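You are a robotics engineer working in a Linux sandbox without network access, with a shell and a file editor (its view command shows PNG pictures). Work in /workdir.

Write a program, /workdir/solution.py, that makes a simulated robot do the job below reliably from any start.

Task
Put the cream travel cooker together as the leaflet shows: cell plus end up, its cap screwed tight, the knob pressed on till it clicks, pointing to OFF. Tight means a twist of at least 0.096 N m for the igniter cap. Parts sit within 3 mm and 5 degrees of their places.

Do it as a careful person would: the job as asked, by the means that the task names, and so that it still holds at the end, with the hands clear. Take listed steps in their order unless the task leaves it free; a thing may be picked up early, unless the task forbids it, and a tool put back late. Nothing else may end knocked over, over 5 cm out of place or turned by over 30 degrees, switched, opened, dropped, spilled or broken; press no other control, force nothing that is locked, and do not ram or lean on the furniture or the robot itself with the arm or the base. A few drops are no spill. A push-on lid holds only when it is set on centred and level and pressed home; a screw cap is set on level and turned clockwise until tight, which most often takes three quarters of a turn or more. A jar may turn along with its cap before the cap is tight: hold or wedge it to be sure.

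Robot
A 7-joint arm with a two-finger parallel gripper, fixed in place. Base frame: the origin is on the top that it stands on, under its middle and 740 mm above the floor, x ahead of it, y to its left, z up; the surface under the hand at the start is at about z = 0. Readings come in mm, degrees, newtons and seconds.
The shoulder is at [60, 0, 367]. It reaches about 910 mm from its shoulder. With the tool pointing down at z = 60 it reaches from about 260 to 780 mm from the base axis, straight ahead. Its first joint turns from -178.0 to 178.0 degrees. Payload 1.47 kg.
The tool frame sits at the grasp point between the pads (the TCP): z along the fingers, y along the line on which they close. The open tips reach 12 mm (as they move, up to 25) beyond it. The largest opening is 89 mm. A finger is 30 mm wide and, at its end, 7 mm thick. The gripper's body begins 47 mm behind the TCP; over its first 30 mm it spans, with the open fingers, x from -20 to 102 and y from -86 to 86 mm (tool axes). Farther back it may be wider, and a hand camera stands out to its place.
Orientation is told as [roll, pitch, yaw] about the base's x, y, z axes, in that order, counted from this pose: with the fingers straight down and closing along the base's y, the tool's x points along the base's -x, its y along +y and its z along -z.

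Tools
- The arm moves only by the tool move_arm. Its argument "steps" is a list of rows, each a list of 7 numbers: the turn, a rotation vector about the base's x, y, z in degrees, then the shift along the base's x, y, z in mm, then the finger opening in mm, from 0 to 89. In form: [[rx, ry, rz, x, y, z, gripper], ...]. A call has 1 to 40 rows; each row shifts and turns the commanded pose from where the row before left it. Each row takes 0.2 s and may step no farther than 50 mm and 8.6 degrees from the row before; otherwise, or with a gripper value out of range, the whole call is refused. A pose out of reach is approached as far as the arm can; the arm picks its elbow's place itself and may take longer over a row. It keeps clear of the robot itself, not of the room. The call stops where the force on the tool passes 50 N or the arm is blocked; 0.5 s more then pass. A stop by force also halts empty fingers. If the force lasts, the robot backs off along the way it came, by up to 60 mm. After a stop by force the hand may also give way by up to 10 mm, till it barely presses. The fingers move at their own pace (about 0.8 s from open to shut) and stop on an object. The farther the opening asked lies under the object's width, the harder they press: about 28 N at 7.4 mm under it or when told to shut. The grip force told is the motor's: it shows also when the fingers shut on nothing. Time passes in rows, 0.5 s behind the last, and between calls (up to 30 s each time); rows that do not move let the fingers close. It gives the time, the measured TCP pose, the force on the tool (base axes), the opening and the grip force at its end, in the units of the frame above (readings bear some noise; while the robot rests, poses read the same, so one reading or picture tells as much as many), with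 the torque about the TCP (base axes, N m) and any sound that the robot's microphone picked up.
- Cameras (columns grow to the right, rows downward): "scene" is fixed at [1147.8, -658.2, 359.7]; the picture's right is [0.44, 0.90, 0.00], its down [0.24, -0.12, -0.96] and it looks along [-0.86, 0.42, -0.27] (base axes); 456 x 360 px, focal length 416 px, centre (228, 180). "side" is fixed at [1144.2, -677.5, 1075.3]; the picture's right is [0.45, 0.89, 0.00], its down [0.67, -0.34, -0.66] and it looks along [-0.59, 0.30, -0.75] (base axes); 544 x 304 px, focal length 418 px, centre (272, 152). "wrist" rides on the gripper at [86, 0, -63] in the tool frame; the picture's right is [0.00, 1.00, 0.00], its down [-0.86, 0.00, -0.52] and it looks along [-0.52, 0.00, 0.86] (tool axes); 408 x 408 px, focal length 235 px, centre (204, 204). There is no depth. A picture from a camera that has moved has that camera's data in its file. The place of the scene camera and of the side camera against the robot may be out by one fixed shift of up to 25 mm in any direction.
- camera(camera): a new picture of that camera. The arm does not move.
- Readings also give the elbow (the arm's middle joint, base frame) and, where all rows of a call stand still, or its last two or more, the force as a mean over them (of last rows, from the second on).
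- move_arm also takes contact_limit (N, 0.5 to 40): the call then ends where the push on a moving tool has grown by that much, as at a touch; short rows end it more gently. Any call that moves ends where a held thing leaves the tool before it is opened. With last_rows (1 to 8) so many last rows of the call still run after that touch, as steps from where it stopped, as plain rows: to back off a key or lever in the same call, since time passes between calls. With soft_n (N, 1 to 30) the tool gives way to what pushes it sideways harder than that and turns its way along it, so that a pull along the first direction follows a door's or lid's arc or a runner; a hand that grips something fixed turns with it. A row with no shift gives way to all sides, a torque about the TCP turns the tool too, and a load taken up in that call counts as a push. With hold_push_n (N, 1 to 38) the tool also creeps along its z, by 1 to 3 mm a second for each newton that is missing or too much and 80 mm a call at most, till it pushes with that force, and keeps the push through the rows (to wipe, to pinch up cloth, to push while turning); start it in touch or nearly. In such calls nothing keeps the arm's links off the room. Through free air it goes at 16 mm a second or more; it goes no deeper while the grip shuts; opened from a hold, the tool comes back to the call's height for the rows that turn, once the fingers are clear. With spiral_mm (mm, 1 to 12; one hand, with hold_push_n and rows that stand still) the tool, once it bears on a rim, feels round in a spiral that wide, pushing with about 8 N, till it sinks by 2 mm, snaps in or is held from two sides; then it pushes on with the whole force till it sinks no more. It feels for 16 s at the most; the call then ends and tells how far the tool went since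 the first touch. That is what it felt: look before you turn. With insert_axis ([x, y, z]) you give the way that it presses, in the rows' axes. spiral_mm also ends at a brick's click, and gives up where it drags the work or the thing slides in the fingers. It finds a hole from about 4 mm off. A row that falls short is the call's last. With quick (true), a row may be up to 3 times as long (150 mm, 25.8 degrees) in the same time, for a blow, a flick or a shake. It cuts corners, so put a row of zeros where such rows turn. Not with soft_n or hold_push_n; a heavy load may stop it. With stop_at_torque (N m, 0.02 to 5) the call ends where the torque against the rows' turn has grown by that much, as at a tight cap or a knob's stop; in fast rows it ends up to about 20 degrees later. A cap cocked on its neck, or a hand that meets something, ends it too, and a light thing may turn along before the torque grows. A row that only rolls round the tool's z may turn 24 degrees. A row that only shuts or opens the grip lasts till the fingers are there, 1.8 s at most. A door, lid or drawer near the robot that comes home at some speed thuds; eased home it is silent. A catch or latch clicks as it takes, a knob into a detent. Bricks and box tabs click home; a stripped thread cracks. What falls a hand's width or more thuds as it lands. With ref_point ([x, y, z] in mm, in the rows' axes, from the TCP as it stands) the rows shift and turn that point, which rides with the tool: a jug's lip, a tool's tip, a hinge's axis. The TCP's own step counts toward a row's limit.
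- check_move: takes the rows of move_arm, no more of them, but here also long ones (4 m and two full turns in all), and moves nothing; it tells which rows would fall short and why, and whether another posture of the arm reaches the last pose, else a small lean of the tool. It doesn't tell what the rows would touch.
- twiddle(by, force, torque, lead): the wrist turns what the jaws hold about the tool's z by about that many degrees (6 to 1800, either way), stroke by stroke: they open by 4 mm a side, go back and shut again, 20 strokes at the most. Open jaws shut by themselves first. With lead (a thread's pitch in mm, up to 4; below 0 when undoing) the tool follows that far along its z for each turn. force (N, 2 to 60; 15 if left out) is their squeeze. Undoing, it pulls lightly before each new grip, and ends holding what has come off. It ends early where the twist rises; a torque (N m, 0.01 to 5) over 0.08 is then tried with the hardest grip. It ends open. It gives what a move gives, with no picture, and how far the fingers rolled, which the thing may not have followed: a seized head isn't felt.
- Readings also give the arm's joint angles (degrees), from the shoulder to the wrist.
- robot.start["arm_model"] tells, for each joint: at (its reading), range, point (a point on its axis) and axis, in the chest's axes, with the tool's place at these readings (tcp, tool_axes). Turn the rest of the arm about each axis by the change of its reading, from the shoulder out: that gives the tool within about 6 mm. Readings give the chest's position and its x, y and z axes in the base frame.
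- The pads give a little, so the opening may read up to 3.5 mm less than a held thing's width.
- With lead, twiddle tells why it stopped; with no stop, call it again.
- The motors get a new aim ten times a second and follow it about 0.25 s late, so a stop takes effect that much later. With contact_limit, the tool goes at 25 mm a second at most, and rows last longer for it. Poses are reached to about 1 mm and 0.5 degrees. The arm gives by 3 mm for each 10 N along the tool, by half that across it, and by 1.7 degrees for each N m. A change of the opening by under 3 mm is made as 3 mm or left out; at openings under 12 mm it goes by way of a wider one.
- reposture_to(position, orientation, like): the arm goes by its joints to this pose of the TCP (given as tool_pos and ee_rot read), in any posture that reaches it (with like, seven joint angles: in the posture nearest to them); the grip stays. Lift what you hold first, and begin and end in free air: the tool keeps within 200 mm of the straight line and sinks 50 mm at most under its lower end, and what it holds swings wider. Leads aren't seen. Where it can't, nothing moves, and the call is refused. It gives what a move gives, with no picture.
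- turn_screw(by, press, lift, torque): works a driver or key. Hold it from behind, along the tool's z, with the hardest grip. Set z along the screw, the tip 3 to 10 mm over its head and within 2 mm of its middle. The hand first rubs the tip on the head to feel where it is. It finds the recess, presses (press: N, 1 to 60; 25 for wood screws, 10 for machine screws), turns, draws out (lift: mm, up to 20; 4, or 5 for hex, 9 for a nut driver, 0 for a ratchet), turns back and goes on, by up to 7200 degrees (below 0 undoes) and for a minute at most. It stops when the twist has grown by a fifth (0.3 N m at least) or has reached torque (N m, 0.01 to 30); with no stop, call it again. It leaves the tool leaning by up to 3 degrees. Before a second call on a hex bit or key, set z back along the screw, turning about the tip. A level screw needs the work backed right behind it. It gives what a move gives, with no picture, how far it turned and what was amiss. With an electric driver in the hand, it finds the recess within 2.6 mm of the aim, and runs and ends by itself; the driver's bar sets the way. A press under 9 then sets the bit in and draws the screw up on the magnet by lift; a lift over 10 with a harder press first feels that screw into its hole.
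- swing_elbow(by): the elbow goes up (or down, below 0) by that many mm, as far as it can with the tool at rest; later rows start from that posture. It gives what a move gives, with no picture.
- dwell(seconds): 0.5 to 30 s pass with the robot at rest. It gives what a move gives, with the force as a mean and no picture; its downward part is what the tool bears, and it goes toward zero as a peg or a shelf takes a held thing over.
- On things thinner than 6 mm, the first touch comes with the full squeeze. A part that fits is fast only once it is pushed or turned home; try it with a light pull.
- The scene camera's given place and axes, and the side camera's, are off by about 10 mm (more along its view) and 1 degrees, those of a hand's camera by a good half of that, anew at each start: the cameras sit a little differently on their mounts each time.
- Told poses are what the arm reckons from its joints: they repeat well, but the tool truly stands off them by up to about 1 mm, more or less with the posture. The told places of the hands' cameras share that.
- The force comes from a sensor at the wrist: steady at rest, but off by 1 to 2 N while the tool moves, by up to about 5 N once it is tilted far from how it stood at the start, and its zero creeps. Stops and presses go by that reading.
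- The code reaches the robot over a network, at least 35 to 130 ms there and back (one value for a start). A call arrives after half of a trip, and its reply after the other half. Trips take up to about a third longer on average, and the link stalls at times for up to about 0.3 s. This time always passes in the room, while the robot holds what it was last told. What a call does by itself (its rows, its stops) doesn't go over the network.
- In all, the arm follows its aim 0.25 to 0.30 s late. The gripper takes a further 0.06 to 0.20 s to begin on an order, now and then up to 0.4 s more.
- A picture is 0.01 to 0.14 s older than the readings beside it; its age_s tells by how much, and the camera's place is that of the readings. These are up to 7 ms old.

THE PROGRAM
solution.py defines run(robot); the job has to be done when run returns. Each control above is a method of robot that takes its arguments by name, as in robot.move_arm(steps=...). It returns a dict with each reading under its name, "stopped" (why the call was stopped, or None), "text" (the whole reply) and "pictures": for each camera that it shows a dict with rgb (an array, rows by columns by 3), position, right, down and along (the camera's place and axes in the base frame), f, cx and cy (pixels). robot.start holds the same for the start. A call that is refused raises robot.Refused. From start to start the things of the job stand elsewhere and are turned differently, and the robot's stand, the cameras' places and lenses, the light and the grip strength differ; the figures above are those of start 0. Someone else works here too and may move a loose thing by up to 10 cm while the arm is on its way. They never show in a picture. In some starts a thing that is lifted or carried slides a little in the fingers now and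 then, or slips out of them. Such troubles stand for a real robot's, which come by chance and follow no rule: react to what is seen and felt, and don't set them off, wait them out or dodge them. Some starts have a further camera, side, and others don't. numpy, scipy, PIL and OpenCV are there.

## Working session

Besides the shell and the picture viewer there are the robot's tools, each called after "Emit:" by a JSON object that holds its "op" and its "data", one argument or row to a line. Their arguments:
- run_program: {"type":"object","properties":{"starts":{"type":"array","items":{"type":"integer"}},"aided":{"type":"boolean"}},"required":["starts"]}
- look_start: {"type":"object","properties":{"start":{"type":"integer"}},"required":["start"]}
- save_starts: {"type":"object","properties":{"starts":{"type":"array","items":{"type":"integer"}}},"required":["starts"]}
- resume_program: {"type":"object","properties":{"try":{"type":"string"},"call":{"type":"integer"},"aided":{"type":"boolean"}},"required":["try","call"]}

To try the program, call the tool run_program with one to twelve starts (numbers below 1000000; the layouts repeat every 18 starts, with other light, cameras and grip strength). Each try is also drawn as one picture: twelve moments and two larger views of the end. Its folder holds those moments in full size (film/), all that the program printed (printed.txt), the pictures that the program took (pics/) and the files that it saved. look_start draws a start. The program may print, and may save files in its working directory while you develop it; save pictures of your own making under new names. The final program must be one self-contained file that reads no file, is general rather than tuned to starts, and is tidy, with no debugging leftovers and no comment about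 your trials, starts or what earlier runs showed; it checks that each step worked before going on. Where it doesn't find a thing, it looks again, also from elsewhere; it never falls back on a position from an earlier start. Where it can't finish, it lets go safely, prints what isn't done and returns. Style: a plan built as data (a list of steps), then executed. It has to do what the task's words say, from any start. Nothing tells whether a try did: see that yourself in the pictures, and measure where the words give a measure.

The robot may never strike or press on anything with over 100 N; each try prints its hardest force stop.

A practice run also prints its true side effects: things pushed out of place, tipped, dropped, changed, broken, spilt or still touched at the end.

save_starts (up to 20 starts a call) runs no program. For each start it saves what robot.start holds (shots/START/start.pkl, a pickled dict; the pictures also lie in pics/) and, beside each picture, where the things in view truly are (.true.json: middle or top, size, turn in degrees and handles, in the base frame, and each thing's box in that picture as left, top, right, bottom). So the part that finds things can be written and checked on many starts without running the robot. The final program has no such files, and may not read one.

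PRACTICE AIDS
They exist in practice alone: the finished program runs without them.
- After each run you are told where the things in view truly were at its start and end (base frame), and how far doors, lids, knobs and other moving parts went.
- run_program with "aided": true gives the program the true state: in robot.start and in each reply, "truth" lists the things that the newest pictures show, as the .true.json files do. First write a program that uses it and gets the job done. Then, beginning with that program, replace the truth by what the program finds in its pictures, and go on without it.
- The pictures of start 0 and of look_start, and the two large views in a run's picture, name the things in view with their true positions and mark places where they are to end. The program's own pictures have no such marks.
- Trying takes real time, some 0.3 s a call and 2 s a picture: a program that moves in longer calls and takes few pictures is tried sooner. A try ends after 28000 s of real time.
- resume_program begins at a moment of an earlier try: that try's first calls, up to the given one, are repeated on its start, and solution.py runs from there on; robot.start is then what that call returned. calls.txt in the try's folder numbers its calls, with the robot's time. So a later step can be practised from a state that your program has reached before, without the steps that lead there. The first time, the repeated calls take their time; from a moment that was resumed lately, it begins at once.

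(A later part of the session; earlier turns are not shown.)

```bash
cd /workdir && cat dev/p5_parts.py && sed -n 300,315p dev/p6_job.py && cat dev/p2_shapes.py && cat /tmp/t9.py
```

```text
# ---------------------------------------------------------------- the parts

@dataclass(frozen=True, eq=False)
class Part:
    name: str
    shape: Shape
    seat: tuple             # where its foot is to end, in the cooker's frame
    entry: float            # the height of its foot when it first meets the cooker
    grips: tuple            # in its own frame: the point between the fingertips, and the tool's yaw
    width: float            # between the pads
    waist: float = 0.0      # the height at which it is held to be stood up; zero if it is held off its axis
    period: float = 0.0     # the turn after which it looks the same; zero if it is round
    ledge: float = 0.0      # the height below which the fingertips cannot follow it into its seat
    sinks: float = 0.0      # how far it goes down while it is fastened

    def twist(self, pose):
        """How far it is turned from the right way, at a pose in the cooker's frame."""
        return wrap(yaw_of(pose), self.period) if self.period else 0.0

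    def spins(self, pose, swing):
        """The poses within a swing about its axis whose outlines differ."""
        return spun(pose, range(-swing, swing + 1, 3) if self.shape is TRIVET else [0])

    def is_home(self, pose):
        return self.is_on(pose, 0) and abs(self.twist(pose)) < 3

    def is_on(self, pose, proud):
        """Whether it sits centred and level on its seat, standing out by no more than that."""
        off = carry(pose, self.shape.middle) - self.shape.middle - self.seat
        return length(off[:2]) < 2.7 and -4 < off[2] < proud + 2.2 and tilt_of(pose) < 4


def around_axis(height):
    return tuple((height * UP, yaw) for yaw in range(0, 360, 10))


def along_rim(radius, height, places):
    return tuple((radius * heading(at) + height * UP, at + side) for at in places for side in (-90, 90))


SPILL_BOWL = Part("bowl", BOWL, (0, 0, WELL_FLOOR), JET_TOP, along_rim(59, 14, range(0, 360, 15)), 4, ledge=RIM_TOP)
GAS_BURNER = Part("burner", BURNER, (0, 0, WELL_FLOOR), JET_TOP, around_axis(24), 56, waist=38)
FLAME_CROWN = Part("crown", CROWN, (0, 0, 93), 100, around_axis(3), 58, waist=11.5)
PAN_TRIVET = Part("trivet", TRIVET, (0, 0, DECK), RIM_TOP, along_rim(61.6, 45.5, PRONGS), 48, period=90)
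IGNITER_CELL = Part("cell", CELL, (*TUBE, 40), TUBE_TOP, around_axis(31), 14, waist=29, ledge=TUBE_TOP)
IGNITER_CAP = Part("cap", CAP, (*TUBE, DECK), 90.5, around_axis(8), 31, waist=12, sinks=4)
GAS_KNOB = Part("knob", KNOB, (*STEM, 72), STEM_TOP, around_axis(9.5), 32, waist=15, period=360, sinks=1)

LEANS = (0, -8, 8, -15, 15, -22, 22, -30, 30)
TOPPLED = 40.0
PLAY = 18.0  # by which the fingers are wider than a part as they go around it


def grip_at(part, point, yaw, lean):
    """The tool's pose when the lowest corners of the fingertips flank a point."""
    corner = FINGER_HALF * abs(np.sin(np.radians(lean))) * UP
    return tool_pose(point + corner, yaw, lean) @ shift(z=-fingertip(part.width))


def ways_to_tip(part, pose, tilt, sites):
    """Cost, grip and goals for each way to tip a part to a tilt. Sites are a cost and frames on the ground."""

    def off_the_ground(grip, stance):
        dip = max(2 - carry(stance @ grip, finger_corners(part.width))[:, 2].min(), 0)
        return inverse(stance) @ shift(z=dip) @ stance @ grip

    lying, ways = part.shape.grounded(pose), []
    shortfalls = [0] if tilt else np.arange(0, 4 + part.width / 3, 6)  # the wider it is, the farther it rights itself
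    for yaw, lean in product(range(0, 360, 30), range(-180, 180, 4)):
        grip = tool_pose(part.waist * UP, yaw, lean) @ shift(z=8 - fingertip(part.width))
        if abs((pose @ grip)[2, 1]) > 0.06 or slant_of(pose @ grip) > MOST_SLANT:
            continue
        for short, side in product(shortfalls, (0, 180)):
            rest = turn(y=tilt + short) @ turn(z=side - yaw)
            if slant_of(rest @ grip) < MOST_SLANT:
                rest = part.shape.grounded(rest)
                raised = off_the_ground(off_the_ground(grip, lying), rest)
                ways += [(cost + short / 2, raised, [frame @ rest for frame in frames]) for cost, frames in sites]
    return ways


def settle_spin(part, view, seen, before):
    """Gives a fitted pose its spin, which the outline of a round thing leaves open."""
    if part is PAN_TRIVET:
        return seen
    seen = seen @ turn(z=yaw_of(inverse(seen) @ before))
    aimed = aim_pointer(view, seen) if part is GAS_KNOB and tilt_of(seen) < TOPPLED else None
    return seen if aimed is None else aimed


class Bench:
    """What is known to stand where."""

    def __init__(self):
        self.cooker = self.tray = None      # their poses
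        self.scenery = {STAND: np.eye(4)}   # shape: its pose
        self.loose = {}                     # part: its pose
        self.seated = {}                    # part: its pose in the cooker's frame
        self.lost = {}                      # part: the point at which to look for it first

    def things(self, but=None):
        """The shapes and poses of all that is known, but for one shape."""
        found = list(self.scenery.items()) + [(COOKER, self.cooker)] * (self.cooker is not None)
        found += [(part.shape, pose) for part, pose in self.loose.items()]
        found += [(part.shape, self.cooker @ pose) for part, pose in self.seated.items()]
        return [(shape, pose) for shape, pose in found if but is None or shape.solids[0] not in but.solids]

    def clearances(self, points, but=None):
        """How near the points come to each thing that is close by."""
        found = [40.0]
        for shape, pose in self.things(but):
            local = carry(inverse(pose), points)
            local = local[np.linalg.norm(local - shape.middle, axis=1) < shape.radius + 25]
            if len(local):
                found.append(shape.distance(local).min())
        return np.array(found)

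    def crowding(self, tool, gap, but=None, spare=0.0):
        """How cramped the hand is at a pose; infinite if it cannot be there. The tips may have room to spare."""
        tips, palm = carry(tool, finger_points(round(gap))) + spare * UP, carry(tool, PALM_POINTS)
        if tips[:, 2].min() < 0 or palm[:, 2].min() < 9:
            return np.inf
        around_palm = self.clearances(palm, but)
        if around_palm.min() < 3:
            return np.inf
        return np.sum(np.maximum(12 - np.r_[self.clearances(tips, but), around_palm - 6], 0) ** 2) / 13

    def clearings(self, part):
        """The three places on the tray that have the most room for a part."""
        spots = carry(self.tray, [(x, y, TRAY_FLOOR) for x, y in [(0, 0), *product((-50, 50), repeat=2)]])
        return sorted(spots, key=lambda at: -self.clearances(part.shape.cloud + at, part.shape).min())[:3]

    def guise(self, part):
        """The shape that a loose part shows: the cell's includes its holder as long as it stands in it."""
        holder = self.scenery.get(HOLDER)
        if part is IGNITER_CELL and holder is not None and length(place(holder) - place(self.loose[part])) < 3:
            return CELL_IN_HOLDER
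        return part.shape

    def lose(self, part, point):
        self.loose.pop(part, None)
        self.seated.pop(part, None)
        self.lost[part] = point * [1, 1, 0]

    def record(self, part, pose):
        """Notes where a part was seen, as seated or as loose."""
        for table in (self.loose, self.seated, self.lost):
            table.pop(part, None)
        local = inverse(self.cooker) @ pose
        if part.is_on(local, part.sinks) if part.sinks else part.is_home(local):
            self.seated[part] = local
        else:
            self.loose[part] = pose


        def strain(tool):
            return arm.strain(tool, tool @ shift(z=-95), shift(z=70) @ tool)

        best = (np.inf, None, None)
        ways = [(cost + strain(pose @ grip), grip, goals) for cost, grip, goals in ways(part, pose)]
        for cost, grip, goals in sorted(ways, key=itemgetter(0)):
            if cost >= best[0]:
                break
            grasp = pose @ grip
            cost += self.misgivings(grasp) + bench.crowding(grasp @ shift(z=-50), OPEN, shape)
            cost += max(bench.crowding(grasp, part.width + play, shape) for play in (0, PLAY))
            ends = [(cost + strain(goal @ grip), goal) for goal in goals if cost < best[0]]
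            for total, goal in sorted(ends, key=itemgetter(0)):
                if total < best[0]:
                    total += bench.crowding(goal @ grip, part.width + 10, shape, spare=21 if part.ledge else 14)
                if total < best[0]:
# ---------------------------------------------------------------- the things

DECK, WELL_FLOOR = 70.0, 54.0
TUBE, STEM = (129.0, 55.0), (129.0, -58.0)
TUBE_TOP, STEM_TOP, JET_TOP, RIM_TOP = 77.5, 83.6, 80.0, 75.0
TRAY_FLOOR, HOLDER_FLOOR = 4.0, 4.0
PRONGS = (45, 135, 225, 315)

RIM = Lathe([(75.7, DECK), (73.4, RIM_TOP), (63, RIM_TOP), (63, DECK)], "steel")
JET = Lathe([(8.9, 66), (8.9, 76.8), (7.1, JET_TOP), (0, JET_TOP)], "brass")
HOB = Shape([RIM, JET, Lathe([(61, DECK), (25, DECK)], "cream")])
COOKER = Shape(
    [RIM, JET,
     Lathe([(11.15, DECK), (11.15, TUBE_TOP), (7.7, TUBE_TOP), (7.7, DECK)], "black", TUBE),
     Lathe([(2.9, DECK), (2.9, STEM_TOP), (0, STEM_TOP)], "brass", STEM)],
    [Block(shift(33, 0, 40.3), (258.4, 208.2, 55.2), "cream")])
BOWL = Shape([Lathe([(19.9, 0), (59.4, 0), (59.9, 34), (58.6, 34), (57.4, 2), (19.9, 2), (19.9, 0)], "steel")])
BURNER = Shape([Lathe([(9.3, 0), (17.8, 0), (17.8, 30), (28, 30), (28, 46), (23, 46), (22.2, 38.2),
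                       (9.3, 38.2), (9.3, 0)], "steel")])
CROWN = Shape([Lathe([(0, 0), (21, 0), (21, 7), (29, 7), (29, 16.3), (25, 20), (0, 20)], "polished")])
TRIVET = Shape([Lathe([(77.2, 0), (84, 0), (84, 7.5), (77.2, 7.5), (77.2, 0)], "black")]
               + [Block(turn(z=prong) @ shift(81, 0, 34.5), (9, 5, 55), "black") for prong in PRONGS]
               + [Block(turn(z=prong) @ shift(61.6, 0, 56.8), (47.6, 5, 10.4), "black") for prong in PRONGS])
CELL = Shape([Lathe([(0, 0), (7.2, 0), (7.2, 35.8)], "green"),
              Lathe([(7.2, 35.8), (7, 49), (2.5, 49), (2.5, 50.3), (0, 50.3)], "copper")])
HOLDER = Shape([Lathe([(0, -4), (19, -4), (19, -1), (11.9, 18), (8.4, 18), (8.4, 0), (0, 0)], "black")])
CELL_IN_HOLDER = Shape(CELL.solids + HOLDER.solids)
CAP = Shape([Lathe([(0, 21), (12, 21), (12, 0), (15.3, 0), (14.5, 24), (0, 24)], "black"),
             Lathe([(6.6, 24), (6.6, 25), (0, 25)], "red")])
KNOB_TOP = 22.3
KNOB = Shape([Lathe([(0, 0), (19, 0), (19, 8), (17, 8), (16, 20.7), (14.6, KNOB_TOP), (0, KNOB_TOP)], "red")])
TRAY = Shape([Block(shift(z=7.5), (245, 245, 7), "blue")])
TRAY_RIM = Shape([Block(turn(z=side) @ shift(119, 0, 5.5), (12, 250, 11), "blue") for side in range(0, 360, 90)])
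LEAFLET = Shape([Block(turn(x=-30) @ shift(0, 0, 151.5), (420, 2, 303), "print")])
LEAFLET_BULK = Shape([Block(LEAFLET.solids[0].pose, (420, 18, 303), "print")])  # thick enough to hide its drawings
STAND = Shape([Block(shift(-35, 0, 50), (340, 350, 100), "black"),
               Lathe([(0, 100), (65, 100), (65, 420), (0, 420)], "cream", (60, 0))])

# ---------------------------------------------------------------- the hand

OPEN = 89.0
FINGER_HALF = 15.0
DOWN = np.diag([-1.0, 1.0, -1.0, 1.0])


def fingertip(gap):
    """How far the tips reach beyond the TCP: the fingers swing on links as they close."""
    return float(np.sqrt(55.0 ** 2 - (gap / 2 - 9) ** 2)) - 30


def finger_blocks(gap):
    tip = fingertip(gap)
    return [block for side in (-1, 1) for block in (
        Block(shift(0, side * (gap / 2 + 4), tip - 30), (32, 9, 62), "black"),
        Block(shift(0, side * (gap / 2 + 8), tip - 45), (30, 16, 44), "black"),
        Block(shift(0, side * (gap / 2 + 18), tip - 65), (36, 40, 30), "black"))]


@cache
def fingers(gap):
    return Shape(finger_blocks(gap))


@cache
def finger_points(gap):
    blocks = finger_blocks(gap)
    return np.vstack([finger_corners(gap)] + [block.skin(8) for block in blocks[::3]]
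                     + [block.skin(18) for block in blocks])


def finger_corners(gap):
    return np.array(list(product((-FINGER_HALF, FINGER_HALF), (-gap / 2 - 7, gap / 2 + 7), [fingertip(gap)])))


def box_points(*spans):
    """A lattice that fills a box, corners included."""
    return list(product(*(np.linspace(low, high, int((high - low) / 25) + 2) for low, high in spans)))


PALM_POINTS = np.vstack([
    box_points((-20, 20), (-86, 86), (-107, -47)),      # the gripper's body
    box_points((-40, 40), (-55, 55), (-190, -77)),      # its motor
    box_points((35, 103), (-20, 20), (-107, -47)),      # the camera
    box_points((-78, -38), (-20, 20), (-140, -90)),     # the cable's plug
    box_points((-70, 70), (-70, 70), (-300, -190))])    # the arm's wrist


exec(open('/workdir/dev/off.py').read())
for n in sorted(map(int,os.listdir('shots'))):
    try: s=pickle.load(open('shots/%d/start.pkl'%n,'rb'))
    except Exception: continue
    T={}
    for f in glob.glob('shots/%d/pics/*.true.json'%n):
        j=json.load(open(f)); j=j if isinstance(j,list) else j.get('things',j)
        for t in j: T[t['name']]=t
    sh=np.add(s['chest position'],s['arm_model']['point'][0]); az=lambda p:bearing(np.array(p)-sh)
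    c=np.array(T['cream travel cooker']['centre']); p=s['pictures']['scene']; o,a=np.array(p['position']),np.array(p['along']); q=o+a*(70-o[2])/a[2]
    print(n,'tool %4.0f z%.0f cooker %4.0f r%.0f gaze %4.0f r%.0f  diff %4.0f'%(az(s['tool_pos']),s['tool_pos'][2],az(c),length((c-sh)[:2]),az(q),length((q-sh)[:2]),az(c)-az(q)))
```

```bash
cd /workdir && cat dev/p3_vision.py && cat dev/debug.py dev/drops.py dev/build.sh dev/final.sh && ls
```

```text
# ---------------------------------------------------------------- seeing

DIRECTIONS = 12
CREAM = np.array([202.0, 200.0, 182.0])
FIXED = 1e-3
FLAT = (9, 9, FIXED, FIXED, FIXED, 5)
UPRIGHT = (9, 9, 9, 0.5, 0.5, 3)
FREE = (9, 9, 9, 15, 15, 15)


class Mount:
    """How the hand camera truly sits, against its told place, and the gains that take out its colour cast."""

    def __init__(self, gains=(1, 1, 1)):
        self.offset, self.gains = np.eye(4), np.array(gains, float)


def paint_maps(image):
    """For each paint, how well every pixel fits it."""
    red, green, blue = np.moveaxis(image, 2, 0)
    value = image.max(2) + 10
    light = value / np.percentile(value, 70)
    warm, ruddy, yellow = (red - blue) / value, (red - green) / value, (green - blue) / value
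    glare = 0.75 * ramp(np.minimum(red, green) / image.max(), 0.85, 0.93) * ramp(light, 1, 1.15)
    brass = ramp(np.minimum(warm, yellow), 0.24, 0.36)
    paper = ramp(light, 0.5, 0.65) * ramp(np.abs(warm), 0.2, 0.13)
    marks = ramp(cv2.morphologyEx(light, cv2.MORPH_GRADIENT, np.ones((3, 3))), 0.15, 0.3)
    return {
        "red": ramp(ruddy, 0.2, 0.35) * ramp(yellow, 0.2, 0.1),
        "brass": np.maximum(brass, glare),
        "polished": np.maximum(2 * brass, glare),  # half of it may mirror its surroundings
        "copper": np.maximum(ramp(warm, 0.1, 0.3), glare),
        "green": ramp(np.minimum(-ruddy, yellow), 0.03, 0.15),
        "blue": ramp(-warm, 0.08, 0.18) * ramp(light, 0.2, 0.35),
        "black": ramp(light, 0.65, 0.45) * ramp(warm, 0.3, 0.15),
        "steel": ramp(warm, 0.16, 0.08) * ramp(light, 0.2, 0.35),
        "cream": ramp(light, 0.5, 0.7) * ramp(warm, -0.1, -0.03) * ramp(ruddy, 0.14, 0.09),
        "print": ramp(cv2.blur(paper, (31, 31)), 0.15, 0.4) * ramp(cv2.blur(marks, (31, 31)), 0.04, 0.15),
    }


def edge_maps(image):
    """For each direction, how clearly an edge lies across it at every pixel."""
    gx, gy = cv2.Sobel(image, -1, 1, 0) / 8, cv2.Sobel(image, -1, 0, 1) / 8
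    xx, xy, yy = (cv2.GaussianBlur(p.sum(2), (0, 0), 0.6) for p in (gx * gx, gx * gy, gy * gy))
    contrast = np.hypot(xx - yy, 2 * xy) / (0.04 * (cv2.blur(image.mean(2), (5, 5)) + 50)) ** 2
    normal = np.arctan2(2 * xy, xx - yy) / 2
    return [(contrast / (1 + contrast) * np.cos(normal - k * np.pi / DIRECTIONS) ** 12).astype(np.float32)
            for k in range(DIRECTIONS)]


class View:
    """A picture of the hand camera. `near` lists the shapes and poses of what rides with the hand."""

    def __init__(self, picture, mount, near):
        balanced = np.minimum(picture["rgb"] * mount.gains, np.max(picture["rgb"]))
        self.image = cv2.GaussianBlur(balanced.astype(np.float32), (0, 0), 0.6)
        self.told = np.eye(4)
        self.told[:3] = np.transpose([picture[key] for key in ("right", "down", "along", "position")])
        self.focal = float(picture["f"])
        self.centre = np.array([picture["cx"], picture["cy"]]) - 0.5
        self.size = np.array(self.image.shape[1::-1])
        self.mount, self.near = mount, list(near)

    @property
    def camera(self):
        return self.told @ self.mount.offset

    @cached_property
    def paints(self):
        return paint_maps(self.image)

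    @cached_property
    def edges(self):
        return np.array(edge_maps(self.image))

    @cached_property
    def wide_edges(self):
        return np.array([cv2.blur(cv2.dilate(layer, np.ones((3, 3))), (3, 3)) for layer in self.edges])

    @cached_property
    def clear(self):
        """The pixels that look past the hand."""
        pixels = np.stack(np.meshgrid(*(np.arange(2, size, 4) for size in self.size)), -1)
        rays = np.c_[(pixels.reshape(-1, 2) - self.centre) / self.focal, np.ones(pixels[..., 0].size)]
        hidden = self.hidden(carry(self.camera, 400 * rays), self.near).reshape(pixels.shape[:2])
        clear = cv2.resize(hidden.astype(np.float32), tuple(self.size)) < 0.01
        clear[[0, -1]] = clear[:, [0, -1]] = False
        return clear

    def project(self, points):
        local = carry(inverse(self.camera), points)
        return self.focal * local[..., :2] / np.maximum(local[..., 2:], 1) + self.centre

    def cells(self, points):
        """Rows and columns of the pixels at which points lie, held to the picture's border."""
        pixels = np.clip(np.rint(self.project(points)), 0, self.size - 1).astype(int)
        return pixels[..., 1], pixels[..., 0]

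    def sample(self, pixels):
        return cv2.remap(self.image, pixels.astype(np.float32), None, cv2.INTER_CUBIC)

    def pixel_size(self, point):
        return length(point - place(self.camera)) / self.focal

    def hidden(self, points, things):
        hidden = np.zeros(len(points), bool)
        for shape, pose in things:
            local, eye = (carry(inverse(pose), spots) for spots in (points, place(self.camera)))
            aside = np.linalg.norm(np.cross(local - eye, shape.middle - eye), axis=1)
            close = aside < (shape.radius + 4) * np.linalg.norm(local - eye, axis=1)
            if close.any():
                hidden[close] |= shape.hides(local[close], eye)
        return hidden

    def shows(self, points, others):
        pixels = self.project(points)
        return ((pixels > 5) & (pixels < self.size - 6)).all(1) & ~self.hidden(points, self.near + list(others))

    def outline(self, shape, pose, pixels_apart, rough):
        """A shape's edge points in the base frame, and their normals in the picture."""
        step = pixels_apart * self.pixel_size(carry(pose, shape.middle))
        points, ways = shape.edges(carry(inverse(pose), place(self.camera)), step, rough)
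        along = self.project(carry(pose, points + 0.1 * ways)) - self.project(carry(pose, points))
        along /= np.maximum(np.linalg.norm(along, axis=1, keepdims=True), 1e-9)
        return carry(pose, points), along[:, ::-1] * [1, -1]

    def patches(self, shape, pose):
        found = shape.patches(carry(inverse(pose), place(self.camera)))
        return {paint: carry(pose, points) for paint, points in found.items()}

    def match(self, shape, pose, others, reach):
        """Looks for an edge within reach of each outline point.

        Gives the points, how their pixels move along the normal as they shift, the misses and weights.
        """
        points, normals = self.outline(shape, pose, 3, rough=False)
        shown = self.shows(points, others)
        points, normals = points[shown], normals[shown]
        if not len(points):
            return points, points, np.zeros(0), np.zeros(0)
        offsets = np.arange(-reach - 1, reach + 1.01, 0.5)
        across = self.project(points)[:, None] + offsets[:, None] * normals[:, None]
        along = (normals[:, ::-1] * [1, -1])[:, None]
        profile = np.mean([self.sample(across + side * along) for side in (-1, 0, 1)], axis=0)
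        slope = np.linalg.norm(profile[:, 2:] - profile[:, :-2], axis=2)
        before, here, after, offsets = slope[:, :-2], slope[:, 1:-1], slope[:, 2:], offsets[2:-2]
        strength = np.where((here > before) & (here >= after) & (here > 5), here / (here + 15), 0)
        best = np.arange(len(points)), np.argmax(strength * np.exp(-1.5 * (offsets / reach) ** 2), axis=1)
        bend = np.minimum(before[best] - 2 * here[best] + after[best], -1e-6)
        miss = offsets[best[1]] + np.clip(0.25 * (before[best] - after[best]) / bend, -0.25, 0.25)
        local = carry(inverse(self.camera), points)
        pull = np.c_[normals, -(normals * local[:, :2]).sum(1) / local[:, 2]] * self.focal / local[:, 2:]
        return points, pull @ self.camera[:3, :3].T, miss, strength[best] / (1 + (3 * miss / reach) ** 2)

    def likeness(self, shape, pose, others=()):
        """How well the picture bears out a shape at a pose, from 0 to 1."""
        points, normals = self.outline(shape, pose, 3, rough=True)
        shown = self.shows(points, others)
        edges = self.edges[(direction_of(normals[shown]), *self.cells(points[shown]))]
        paints = [self.paints[paint][self.cells(patch[self.shows(patch, others)])]
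                  for paint, patch in self.patches(shape, pose).items()]
        paints = [min(values.mean(), 1) for values in paints if len(values) > 5] or [0]
        return float(edges.sum() / max(len(edges), 0.25 * len(points), 1) * np.mean(paints))

    def scores(self, shape, pose, shifts, others):
        """A quick and lenient likeness of the shape at the pose, for each of many small shifts."""

        def mean_over(maps, points, among, *layers):
            cells = self.cells(points + among[:, None])
            clear = self.clear[cells]
            count = np.maximum(clear.sum(1), max(0.5 * len(points), 1))
            return np.minimum((maps[(*layers, *cells)] * clear).sum(1) / count, 1)

        patches = {paint: patch[~self.hidden(patch, others)] for paint, patch in self.patches(shape, pose).items()}
        score = np.mean([mean_over(self.paints[paint], patch, shifts)
                         for paint, patch in patches.items() if len(patch) > 5] or [np.zeros(len(shifts))], axis=0)
        likely = score > 0.25
        if likely.any():
            apart = max(3, shape.radius / self.pixel_size(carry(pose, shape.middle)) / 7)
            points, normals = self.outline(shape, pose, apart, rough=True)
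            shown = ~self.hidden(points, others)
            score[likely] *= mean_over(self.wide_edges, points[shown], shifts[likely], direction_of(normals[shown]))
        return score * likely


def direction_of(normals):
    return np.rint(np.arctan2(normals[:, 1], normals[:, 0]) * DIRECTIONS / np.pi).astype(int) % DIRECTIONS


def grid(spans, step):
    """Offsets that fill a box of the given half sizes."""
    ticks = [step * np.arange(-int(span / step), int(span / step) + 1) for span in spans]
    return np.stack(np.meshgrid(*ticks), -1).reshape(-1, 3)


def search(views, shape, poses, offsets, others=(), keep=3):
    """Tries the shape at every pose shifted by every offset; gives the best few that lie apart."""
    pixel = views[0].pixel_size(carry(poses[0], shape.middle))
    tiles = np.unique(np.rint(offsets / (70 * pixel)), axis=0, return_inverse=True)[1].ravel()
    found = []
    for pose, tile in product(poses, range(tiles.max() + 1)):
        shifts = offsets[tiles == tile]
        pose, shifts = shift(*shifts.mean(0)) @ pose, shifts - shifts.mean(0)
        score = np.mean([view.scores(shape, pose, shifts, others) for view in views], axis=0)
        if score.any():
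            found.append((score.max(), shift(*shifts[score.argmax()]) @ pose))
    best, marks = [], shape.cloud[::len(shape.cloud) // 8]
    for _, pose in sorted(found, key=lambda entry: -entry[0]):
        if all(np.abs(carry(pose, marks) - carry(other, marks)).max() > 4 * pixel for other in best):
            best.append(pose)
        if len(best) == keep:
            break
    return best


def nudged(pose, pivot, change):
    """A pose shifted, and turned about a pivot."""
    return shift(*(pivot + change[:3])) @ turn(*change[3:]) @ shift(*-pivot) @ pose


def leverage(points, pull, pivot):
    return np.c_[pull, np.radians(np.cross(points - pivot, pull))]


def fit(views, shape, pose, slack, others=(), frame=None, reaches=(4, 3, 2, 1.5, 1.5)):
    """Draws a shape onto its edges. Slack is how far it may shift along a frame's axes and turn about them."""
    frame = shift(*carry(pose, shape.middle)) if frame is None else frame
    basis, pivot = np.kron(np.eye(2), frame[:3, :3]), place(frame)
    stiffness, moved = 1 / np.square(slack), np.zeros(6)
    for reach in reaches:
        normal, gradient = np.diag(stiffness), -stiffness * moved
        for view in views:
            points, pull, miss, weight = view.match(shape, pose, others, reach)
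            rates = leverage(points, pull, pivot) @ basis
            normal = normal + rates.T @ (rates * weight[:, None])
            gradient = gradient + rates.T @ (weight * miss)
        step = np.linalg.solve(normal, gradient)
        pose, moved = nudged(pose, pivot, basis @ step), moved + step
    return pose


def best_fit(views, shape, poses, slack, others=(), **options):
    """Fits from each of the poses; gives the result that the views bear out best, and its likeness."""
    fitted = [fit(views, shape, pose, slack, others, **options) for pose in poses]
    return max(((pose, np.mean([view.likeness(shape, pose, others) for view in views])) for pose in fitted),
               key=lambda entry: entry[1], default=(np.eye(4), 0.0))


def spot(view, shape, poses, span, others=(), keep=3):
    """Searches within a span of the poses, on their level; gives the best pose and its likeness."""
    offsets = grid((span, span, 0), 2 * view.pixel_size(carry(poses[0], shape.middle)))
    return best_fit([view], shape, search([view], shape, poses, offsets, others, keep), FLAT, others)


def spun(pose, yaws):
    return [pose @ turn(z=yaw) for yaw in yaws]


def attitudes(most_tilt, spins):
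    """Ways in which a thing may lie, about 15 degrees apart."""
    return [turn(z=360 * way) @ turn(y=tilt) @ turn(z=spin) for tilt in range(0, most_tilt + 1, 15)
            for way in spaced(360 * np.sin(np.radians(tilt)), 15) for spin in spins]


def spot_fallen(views, shape, ways, around, others):
    """Finds a thing that lies any way round near a point, or flat farther off; gives pose and likeness."""

    def possible(pose):
        """It is sunk neither into the table nor, below the well, into anything else."""
        points = carry(pose, shape.cloud)
        low = points[points[:, 2] < WELL_FLOOR]
        return points[:, 2].min() > -3 and all((other.distance(carry(inverse(at), low)) > -7).all()
                                               for other, at in others)

    def best_of(starts):
        fitted = [fit(views, shape, start, FREE, others) for start in starts]
        return best_fit(views, shape, filter(possible, fitted), FREE, others)

    first, poses = views[0], []
    flat = [way for way in ways if round(tilt_of(way)) % 90 == 0]
    for level, (span, likely) in product((2, DECK / 2, DECK), ((110, ways), (300, flat))):
        lying = [shift(around[0], around[1], level) @ shape.grounded(way) for way in likely]
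        offsets = grid((span, span, 0), 2.5 * first.pixel_size(place(lying[0])))
        for pose in search([first], shape, lying, offsets, others, keep=6):
            ray = carry(pose, shape.middle) - place(first.camera)
            poses += search(views[1:], shape, [pose], np.outer(np.arange(-25, 40, 1.5), ray / ray[2]), others, keep=1)
    best = best_of(poses)[0]
    turned = [shift(*carry(best, shape.middle)) @ way @ shift(*-shape.middle) for way in ways]
    best = best_of([best] + search(views, shape, turned, grid((15, 15, 8), 2.5), others, keep=14))[0]
    return best_of(spun(best, range(-6, 7, 3)))


def calibrate(views, mount, cooker):
    """Finds the camera's mount and the cooker's pose together, from views all around the cooker."""

    def seen_in(view, start):
        offsets = grid((24, 24, 20), 2.5 * view.pixel_size(carry(start, DECK * UP)))
        return best_fit([view], COOKER, search([view], COOKER, [start], offsets), UPRIGHT)

    ways_round = [[seen_in(view, start) for view in views] for start in spun(cooker, range(0, 360, 90))]
    seen = [pose for pose, _ in max(ways_round, key=lambda found: sum(map(itemgetter(1), found)))]
    system = np.vstack([np.c_[-view.camera[:3, :3], np.eye(3)[:, :2]] for view in views])
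    guess = np.linalg.lstsq(system, np.concatenate([place(pose) for pose in seen]), rcond=None)[0]
    mount.offset = mount.offset @ shift(*guess[:3])
    cooker = shift(*guess[3:]) @ turn(z=bearing(sum(pose[:3, 0] for pose in seen)))
    stiffness = np.diag(1 / np.square([9, 9, 0.02, FIXED, FIXED, 3, 9, 9, 9, 1, 1, 1]))
    for reach in (6, 5, 4, 3, 3, 2, 2, 1.5, 1.5, 1.5):
        normal, gradient = stiffness, np.zeros(12)
        for view in views:
            points, pull, miss, weight = view.match(COOKER, cooker, (), reach)
            rates = np.c_[leverage(points, pull, place(cooker)),
                          -leverage(points, pull, place(view.camera)) @ np.kron(np.eye(2), view.camera[:3, :3])]
            normal = normal + rates.T @ (rates * weight[:, None])
            gradient = gradient + rates.T @ (weight * miss)
        step = np.linalg.solve(normal, gradient)
        cooker = nudged(cooker, place(cooker), step[:6])
        mount.offset = mount.offset @ shift(*step[6:9]) @ turn(*step[9:])
    return cooker


def white_balance(views, cooker):
    """The gains that make the cooker's deck look cream, where it is neither printed on nor overexposed."""
    deck = carry(cooker, grid((30, 90, 0), 5) + (118, 0, DECK))
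    colours = np.vstack([CREAM] + [view.image[view.cells(deck[view.shows(deck, ())])] for view in views])
    colours = colours[(colours.max(1) > 110) & (colours.max(1) < 240)]
    gains = views[0].mount.gains * np.median(CREAM * colours[:, 1:2] / np.maximum(colours, 1), axis=0)
    return gains / gains.min()


def spot_cooker(view):
    """Finds the hob from high up, then the way the cooker is turned about it. Most of it has to be in sight."""
    start = shift(*place(view.camera)[:2])
    step = 2 * view.pixel_size(carry(start, DECK * UP))
    found = [spot(view, COOKER, spun(hob, range(0, 360, 3)), 1.8 * step)
             for hob in search([view], HOB, [start], grid((450, 450, 0), step))]
    return max((entry for entry in found if view.shows(carry(entry[0], COOKER.cloud), ()).mean() > 0.7),
               key=itemgetter(1), default=(start, 0.0))


def aim_pointer(view, knob):
    """Turns the knob's pose about its axis so that its y runs along the white pointer; None if unseen."""

    def whiteness(points):
        return view.sample(view.project(carry(knob, points + KNOB_TOP * UP)))[..., 1:].mean(2)

    spokes = whiteness(np.array([[radius * heading(angle) for radius in range(6, 13)] for angle in range(360)])).mean(1)
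    ridge = spokes - np.maximum(np.roll(spokes, 25), np.roll(spokes, -25))
    if ridge.max() < 15:
        return None
    knob = knob @ turn(z=int(ridge.argmax()) - 90)
    across, along = np.arange(-4.5, 4.51, 0.25), np.arange(3.5, 12.51, 0.5)
    for _ in range(3):
        bar = whiteness(np.stack(np.meshgrid(across, along, 0), -1)[:, :, 0])
        low = np.maximum(bar[:, :1], bar[:, -1:])
        bar = ramp((bar - low) / (bar.max(1, keepdims=True) - low + 1), 0.2, 0.8) + 1e-6
        slope = np.polyfit(along, bar @ across / bar.sum(1), 1)[0]
        knob = knob @ turn(z=-np.degrees(np.arctan(slope)))
    return knob




import pickle as _pk, time as _time
_NAMES = dict(bowl='steel spill bowl', burner='grey burner', crown='brass flame crown', trivet='black trivet', cell='igniter cell', cap='igniter cap', knob='red gas knob', cooker='cream travel cooker', leaflet='cooker leaflet')
_MID = dict(bowl=(0, 0, 17), burner=(0, 0, 23), crown=(0, 0, 10), trivet=(0, 0, 31), cell=(0, 0, 25), cap=(0, 0, 12), knob=(0, 0, 11), cooker=(33, 11, 42), leaflet=(0, 96, 133))
_T = {}; _LOG = []
def _log(s): _LOG.append(s.replace("the force on the tool changed by as much as was asked; the commanded pose now lies on the row's line, as far along as the tool got", 'TOUCH').replace('move_ar ', ''))
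def _f(v, n=1): return '[' + ' '.join('%.*f' % (n, x) for x in v) + ']'
def note(name, pose=None, *more):
    s = '   # %s' % name
    if pose is not None: s += ' %s yaw %.1f zax %s' % (_f(place(pose)), yaw_of(pose), _f(np.degrees(np.arcsin(np.clip(pose[:2, 2], -1, 1)))))
    s += ' ' + ' '.join('%.2f' % m if not isinstance(m, str) else m for m in more)
    t = _T.get(_NAMES.get(name))
    if t and pose is not None: s += '   ERR %s yaw %.1f true tilt %s' % (_f(carry(pose, _MID[name]) - t['centre']), wrap(yaw_of(pose) - t['yaw'], 90 if name == 'trivet' else 360), t['tilt'])
    _log(s)
_STD = ('time', 'tool_pos', 'ee_rot', 'ft_force', 'wrist_torque', 'finger_gap', 'grasp_force', 'joint angles', 'elbow', 'joints allow', 'chest', 'taken', 'stops so far')
class _Spy:
    def __init__(s, r):
        s._r = r; s.start = r.start; s.Refused = r.Refused; s._n = 0; s._t0 = _time.time(); s._last = r.start
        _T.update({t['name']: t for t in r.start.get('truth', [])})
    def __getattr__(s, k):
        def f(**a):
            if _time.time() - s._t0 > 3000: raise TimeoutError('practice limit')
            s._n += 1; o = getattr(s._r, k)(**a)
            _T.update({t['name']: t for t in o.get('truth') or []})
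            if k == 'camera':
                l = s._last; _log('%d pic' % s._n)
                _pk.dump(dict(pic=o['pictures'][a['camera']], truth=dict(_T), tool=(l['tool_pos'], l['ee_rot'], l['finger_gap'])), open('v%03d.pkl' % s._n, 'wb'))
            elif 'tool_pos' in o:
                s._last = o; st = a.pop('steps', None)
                ex = ' | '.join(l for l in o['text'].splitlines() if not l.startswith(_STD) and not l.startswith('mean'))
                _log('%d t%.0f %s %s%s -> %s %s F%s T%s gap %.1f/%.0f q %s el%.0f %s' % (s._n, o['time'], k[:7], '%dx%s g%.0f ' % (len(st), _f(np.sum(st, 0)[2:6], 0), st[-1][6]) if st else '', a if a and k != 'reposture_to' else '', _f(o['tool_pos']), _f(o['ee_rot']), _f(o['ft_force']), _f(o['wrist_torque'], 2), o['finger_gap'], o['grasp_force'], _f(np.array(o['joint angles'])[[2, 3, 6, 1]], 0), o['elbow'][2], ('!! ' + ex if ex else '') + (' STOP ' + o['stopped'] if o['stopped'] and o['stopped'] not in ex else '')))
            else: _log('%d %s %s' % (s._n, k, o['text']))
            return o
        return f
_run = run
def run(robot):
    t0 = _time.time(); _LOG.clear(); _T.clear()
    try: _run(_Spy(robot))
    finally:
        _log('real %.0f s, cpu %.0f s' % (_time.time() - t0, _time.process_time())); open('log.txt', 'w').write('\n'.join(_LOG) + '\n')


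# practice only: lets go of a part on purpose, to exercise the recovery
def _draw(start):
    rng = np.random.default_rng(int(np.sum(start['pictures']['wrist']['rgb'])))
    names = rng.choice(['bowl', 'burner', 'crown', 'trivet'], 2, replace=False, p=[0.13, 0.35, 0.35, 0.17])
    return {str(n): round(float(rng.uniform(0.15, 0.95)), 2) for n in names}
_seat, _todo = Job.seat, []
def _dropping(job, part):
    if not _todo: _todo.append(_draw(job.robot.start)); print('practice drops', _todo[0])
    if job.held is part and part.name in _todo[0]:
        when, arm = _todo[0].pop(part.name), job.arm; move = arm.move
        def drop(rows):
            arm.opening = arm.gap + 6; arm.send(rows + [STILL] * 3); arm.grip(0); arm.take_stock(); arm.move = move
            raise Trouble('PRACTICE DROP')
        def spied(target, pace=30.0):
            if length((place(target) - place(arm.aim))[:2]) < 40: return move(target, pace)
            if when == 'rise': drop([])
            poses = arm.path(arm.aim, target, pace); rows = [np.r_[turn_between(a, b), place(b) - place(a)] for a, b in zip(poses, poses[1:])]
            k = max(int(when * len(rows)), 2); gap = arm.gap
            arm.call('move_arm', steps=[[float(x) for x in r] + [0.0 if i < k - 1 else gap + 6] for i, r in enumerate(rows[:k + 1])]); drop([])
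        if when == 'lift': drop([])
        arm.move = spied
    _seat(job, part)
_dropping.__name__ = 'seat'
PLAN = [Step(s.title, tuple(_dropping if a is _seat else a for a in s.actions), s.arguments) for s in PLAN]
cd /workdir; cat dev/p[0-9]_*.py dev/debug.py > solution.py; python3 -c "import solution"; rm -rf __pycache__
cd /workdir
python3 - <<'PY'
import glob, re
parts = [open(f).read().strip('\n') for f in sorted(glob.glob('dev/p[0-9]_*.py'))]
text = '\n\n\n'.join(parts) + '\n'
text = re.sub(r'(?m)^ *note\(.*\)\n', '', text)
open('solution.py', 'w').write(text)
print(len(text.splitlines()), 'lines; longest', max(map(len, text.splitlines())))
PY
python3 -c "import solution"; rm -rf __pycache__
grep -n "note(\|truth\|open(\|pickle" solution.py
dev
pics
runs
shots
solution.py
start0
```

```bash
cd /workdir && python3 /tmp/t9.py | awk '{printf "%s; ", $0; if (NR%2==0) print ""}'; ls runs | grep 025; head -40 runs/025_start66*/log.txt | cut -c1-230
```

```text
0 tool  -14 z359 cooker  -51 r404 gaze  -51 r262  diff    1; 1 tool   41 z339 cooker  -12 r533 gaze  -10 r527  diff   -2; 
2 tool  -42 z308 cooker  -50 r503 gaze  -66 r525  diff   15; 3 tool   24 z371 cooker   -7 r562 gaze   19 r335  diff  -25; 
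4 tool  -36 z297 cooker  -12 r519 gaze   -5 r227  diff   -7; 5 tool   -7 z343 cooker  -11 r530 gaze   -6 r522  diff   -5; 
6 tool  -83 z365 cooker  -48 r372 gaze  -64 r391  diff   16; 7 tool  -65 z324 cooker  -57 r497 gaze  -67 r508  diff   10; 
8 tool   10 z341 cooker   -5 r542 gaze  -62 r179  diff   57; 9 tool  -37 z355 cooker  -58 r500 gaze  -57 r367  diff   -1; 
10 tool  -52 z372 cooker  -56 r477 gaze  -80 r522  diff   24; 11 tool  -27 z287 cooker  -58 r467 gaze  -69 r488  diff   11; 
12 tool  -77 z303 cooker  -55 r463 gaze  -68 r514  diff   13; 13 tool  -60 z338 cooker  -56 r489 gaze  -67 r463  diff   11; 
14 tool  -42 z348 cooker  -55 r453 gaze  -55 r237  diff   -0; 15 tool  -16 z316 cooker  -41 r437 gaze  -48 r352  diff    7; 
16 tool   38 z313 cooker   -9 r553 gaze  -19 r556  diff    9; 17 tool    1 z298 cooker  -45 r393 gaze  -92 r92  diff   47; 
18 tool  -26 z352 cooker  -51 r404 gaze  -48 r407  diff   -2; 20 tool  -43 z288 cooker  -50 r503 gaze  -78 r548  diff   27; 
21 tool   14 z273 cooker   -7 r562 gaze  -25 r560  diff   19; 22 tool  -10 z333 cooker  -12 r518 gaze  -22 r539  diff   10; 
23 tool  -42 z275 cooker  -11 r531 gaze  -39 r602  diff   27; 24 tool  -49 z370 cooker  -48 r372 gaze  -68 r395  diff   20; 
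25 tool  -73 z345 cooker  -57 r497 gaze  -68 r540  diff   10; 26 tool  -16 z304 cooker   -5 r542 gaze  -16 r624  diff   11; 
27 tool  -15 z278 cooker  -58 r500 gaze  -55 r385  diff   -2; 28 tool   -5 z340 cooker  -56 r477 gaze  -72 r496  diff   16; 
29 tool  -11 z287 cooker  -58 r467 gaze  -52 r357  diff   -5; 30 tool  -62 z310 cooker  -55 r463 gaze  -75 r549  diff   21; 
31 tool  -34 z309 cooker  -56 r489 gaze  -74 r507  diff   17; 32 tool    4 z328 cooker  -55 r453 gaze  -51 r305  diff   -4; 
33 tool  -51 z313 cooker  -41 r437 gaze  -68 r386  diff   26; 34 tool  -56 z278 cooker   -9 r553 gaze  -16 r522  diff    7; 
35 tool  -59 z341 cooker  -45 r393 gaze  -47 r389  diff    1; 54 tool  -70 z319 cooker  -51 r404 gaze  -43 r361  diff   -7; 
55 tool  -21 z372 cooker  -12 r533 gaze   -7 r506  diff   -5; 56 tool  -72 z318 cooker  -50 r503 gaze  -51 r450  diff    1; 
57 tool  -22 z378 cooker   -7 r562 gaze  -15 r530  diff    8; 58 tool   30 z357 cooker  -12 r519 gaze   -1 r378  diff  -10; 
59 tool   34 z347 cooker  -11 r531 gaze  -23 r534  diff   11; 60 tool  -70 z334 cooker  -48 r372 gaze  -46 r397  diff   -1; 
61 tool  -51 z295 cooker  -57 r497 gaze  -59 r347  diff    2; 62 tool  -45 z283 cooker   -5 r542 gaze  -37 r780  diff   32; 
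63 tool  -31 z333 cooker  -58 r500 gaze  -51 r429  diff   -7; 64 tool  -18 z319 cooker  -56 r477 gaze  -65 r479  diff    8; 
65 tool  -68 z272 cooker  -58 r468 gaze  -57 r443  diff   -1; 66 tool  -97 z316 cooker  -55 r463 gaze  -80 r558  diff   25; 
67 tool  -35 z296 cooker  -56 r489 gaze  -75 r539  diff   18; 68 tool  -93 z276 cooker  -55 r453 gaze  -59 r244  diff    4; 
69 tool  -62 z298 cooker  -41 r437 gaze  -53 r384  diff   12; 70 tool  -53 z322 cooker   -9 r553 gaze  -28 r584  diff   19; 
71 tool  -61 z324 cooker  -45 r393 gaze  -36 r240  diff   -9; 72 tool    1 z282 cooker  -51 r404 gaze  -63 r442  diff   13; 
73 tool    8 z324 cooker  -12 r533 gaze   -6 r422  diff   -6; 025_start66
025_start67
025_start68
025_start69
025_start70
025_start71
025_start72
025_start73
025_start74
025_start75
   # == find the cooker find_cooker
1 t2 6x[0 0 0 104] g89  -> [16.2 -358.9 420.0] [0.0 0.0 0.0] F[0.0 0.3 0.0] T[-0.04 0.00 0.00] gap 88.7/0 q [4 124 82 -23] el657 
2 t4 repostu  -> [6.5 -435.4 501.8] [0.0 31.1 82.9] F[1.0 0.4 0.9] T[0.03 0.12 -0.08] gap 88.7/0 q [-10 129 7 -31] el644 
3 t5 3x[0 0 0 0] g89  -> [6.6 -435.5 501.7] [-0.1 31.1 82.7] F[1.3 0.3 0.6] T[0.01 0.16 -0.10] gap 88.7/0 q [-10 129 7 -31] el644 
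4 t6 3x[0 -0 -0 0] g89  -> [6.5 -435.4 501.7] [-0.1 31.1 83.2] F[1.5 0.3 0.5] T[0.00 0.19 -0.11] gap 88.7/0 q [-11 129 6 -31] el644 
5 pic
6 pic
7 pic
   # cooker [337.8 -677.1 -0.0] yaw 9.1 zax [-0.0 -0.0] 0.23 0.11 0.23 0.00   ERR [41.7 -283.0 -0.0] yaw -83.9 true tilt 0
8 t19 9x[-25 -179 63 0] g89  -> [-172.3 -373.0 501.3] [0.2 30.6 58.1] F[0.7 0.0 0.3] T[0.03 0.08 -0.05] gap 88.7/0 q [-18 128 12 -32] el642 
9 pic
10 pic
11 pic
   # cooker [-194.7 -410.0 0.0] yaw 0.0 zax [0.0 0.0] 0.00 0.00 0.00 0.00   ERR [-488.7 -21.0 0.0] yaw -93.0 true tilt 0
12 t31 9x[-25 -136 134 0] g89  -> [-203.4 -345.2 501.5] [3.6 30.7 51.0] F[3.6 0.9 -1.1] T[-0.05 0.26 -0.15] gap 87.6/2 q [-17 128 19 -33] el641 !! stopped in row 5: the force on the tool passed its limit at 72 N (the readings are 
   # TROUBLE stopped in row 5: the force on the tool passed its limit at 72 N (the readings are from after the stop); the commanded pose is now the measured one
13 t32 3x[0 0 0 0] g89  -> [-202.5 -346.6 502.3] [2.8 30.6 51.1] F[6.7 -2.3 -1.2] T[0.01 0.13 -0.16] gap 87.9/0 q [-17 128 18 -33] el641 
14 t34 3x[0 2 -1 -0] g89  -> [-202.3 -346.1 502.7] [2.7 30.6 51.0] F[3.2 -1.4 -0.7] T[0.02 0.04 -0.07] gap 88.7/0 q [-17 128 18 -33] el641 
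15 t35 3x[0 1 -0 -0] g89  -> [-202.1 -346.1 502.5] [2.7 30.6 51.1] F[1.9 -0.8 0.2] T[0.04 0.04 -0.02] gap 88.7/0 q [-17 128 18 -33] el641 
16 t38 11x[0 0 0 40] g89 {'contact_limit': 12} -> [-201.1 -346.4 542.9] [2.7 30.6 51.1] F[2.5 -0.7 0.0] T[0.05 0.07 -0.05] gap 88.7/0 q [-17 121 17 -32] el643 
   # == find the cooker find_cooker
17 t40 7x[0 0 0 -123] g89  -> [-201.1 -346.2 419.8] [2.8 30.6 51.0] F[2.4 -0.1 -0.6] T[0.02 0.04 -0.07] gap 88.7/0 q [-19 141 21 -32] el641 
18 t42 repostu  -> [5.5 -435.7 500.7] [0.0 31.0 83.1] F[1.2 0.4 0.8] T[0.02 0.16 -0.08] gap 88.7/0 q [-13 129 8 -31] el644 
19 t44 3x[0 0 0 0] g89  -> [7.0 -435.7 502.2] [0.0 31.1 83.1] F[1.1 0.3 1.0] T[0.05 0.14 -0.08] gap 88.7/0 q [-12 128 8 -31] el644 
20 t45 3x[-0 -0 0 -0] g89  -> [6.2 -434.9 500.9] [0.0 31.1 83.1] F[1.3 0.3 0.8] T[0.03 0.15 -0.09] gap 88.7/0 q [-12 129 8 -32] el644 
21 pic
22 pic
23 pic
   # cooker [337.1 -676.5 -0.0] yaw 12.1 zax [0.0 0.0] 0.23 0.14 0.23 0.11   ERR [40.1 -280.9 -0.0] yaw -80.9 true tilt 0
24 t57 9x[-25 -179 63 1] g89  -> [-172.3 -372.7 502.0] [-0.2 30.8 57.5] F[1.1 -0.1 0.4] T[0.05 0.11 -0.07] gap 88.7/0 q [-20 128 14 -33] el640 
25 pic
26 pic
27 pic
   # cooker [-40.8 -417.6 0.0] yaw 53.7 zax [-0.0 0.0] 0.11 0.00 0.00 0.11   ERR [-357.1 -6.5 0.0] yaw -39.3 true tilt 0
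28 t69 9x[-25 -136 133 -0] g89  -> [-203.1 -346.4 503.2] [2.9 31.1 51.1] F[5.9 1.4 0.7] T[0.08 0.34 -0.40] gap 86.7/1 q [-19 128 20 -33] el639 !! stopped in row 5: the force on the tool passed its limit at 59 N (the readings are f
   # TROUBLE stopped in row 5: the force on the tool passed its limit at 59 N (the readings are from after the stop); the commanded pose is now the measured one
29 t71 3x[0 0 0 0] g89  -> [-202.1 -347.2 502.8] [2.5 30.7 51.4] F[5.0 -1.9 -0.7] T[0.05 0.11 -0.11] gap 87.9/0 q [-19 128 19 -33] el640 
30 t72 3x[0 2 -0 -0] g89  -> [-201.8 -347.2 503.3] [2.3 30.7 51.2] F[2.8 -0.6 -1.0] T[0.05 0.00 -0.08] gap 88.4/0 q [-19 128 19 -33] el639 
31 t74 10x[0 0 0 40] g89 {'contact_limit': 12} -> [-201.9 -347.0 543.3] [2.3 30.8 51.1] F[3.3 0.4 -1.0] T[0.03 0.03 -0.14] gap 88.4/0 q [-19 120 18 -32] el642 
   # == find the cooker find_cooker
```

```bash
cd /workdir && python3 - <<'E'
from PIL import Image
import glob
ims=[]
for n in range(18):
    f=sorted(glob.glob('shots/%d/pics/*scene.png'%n))[0]
    ims.append(Image.open(f).convert('RGB').resize((320,240)))
W=Image.new('RGB',(320*6,240*3))
for i,m in enumerate(ims): W.paste(m,(320*(i%6),240*(i//6)))
W.save('/tmp/m1.png')
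E
```

```text
(no output)
```

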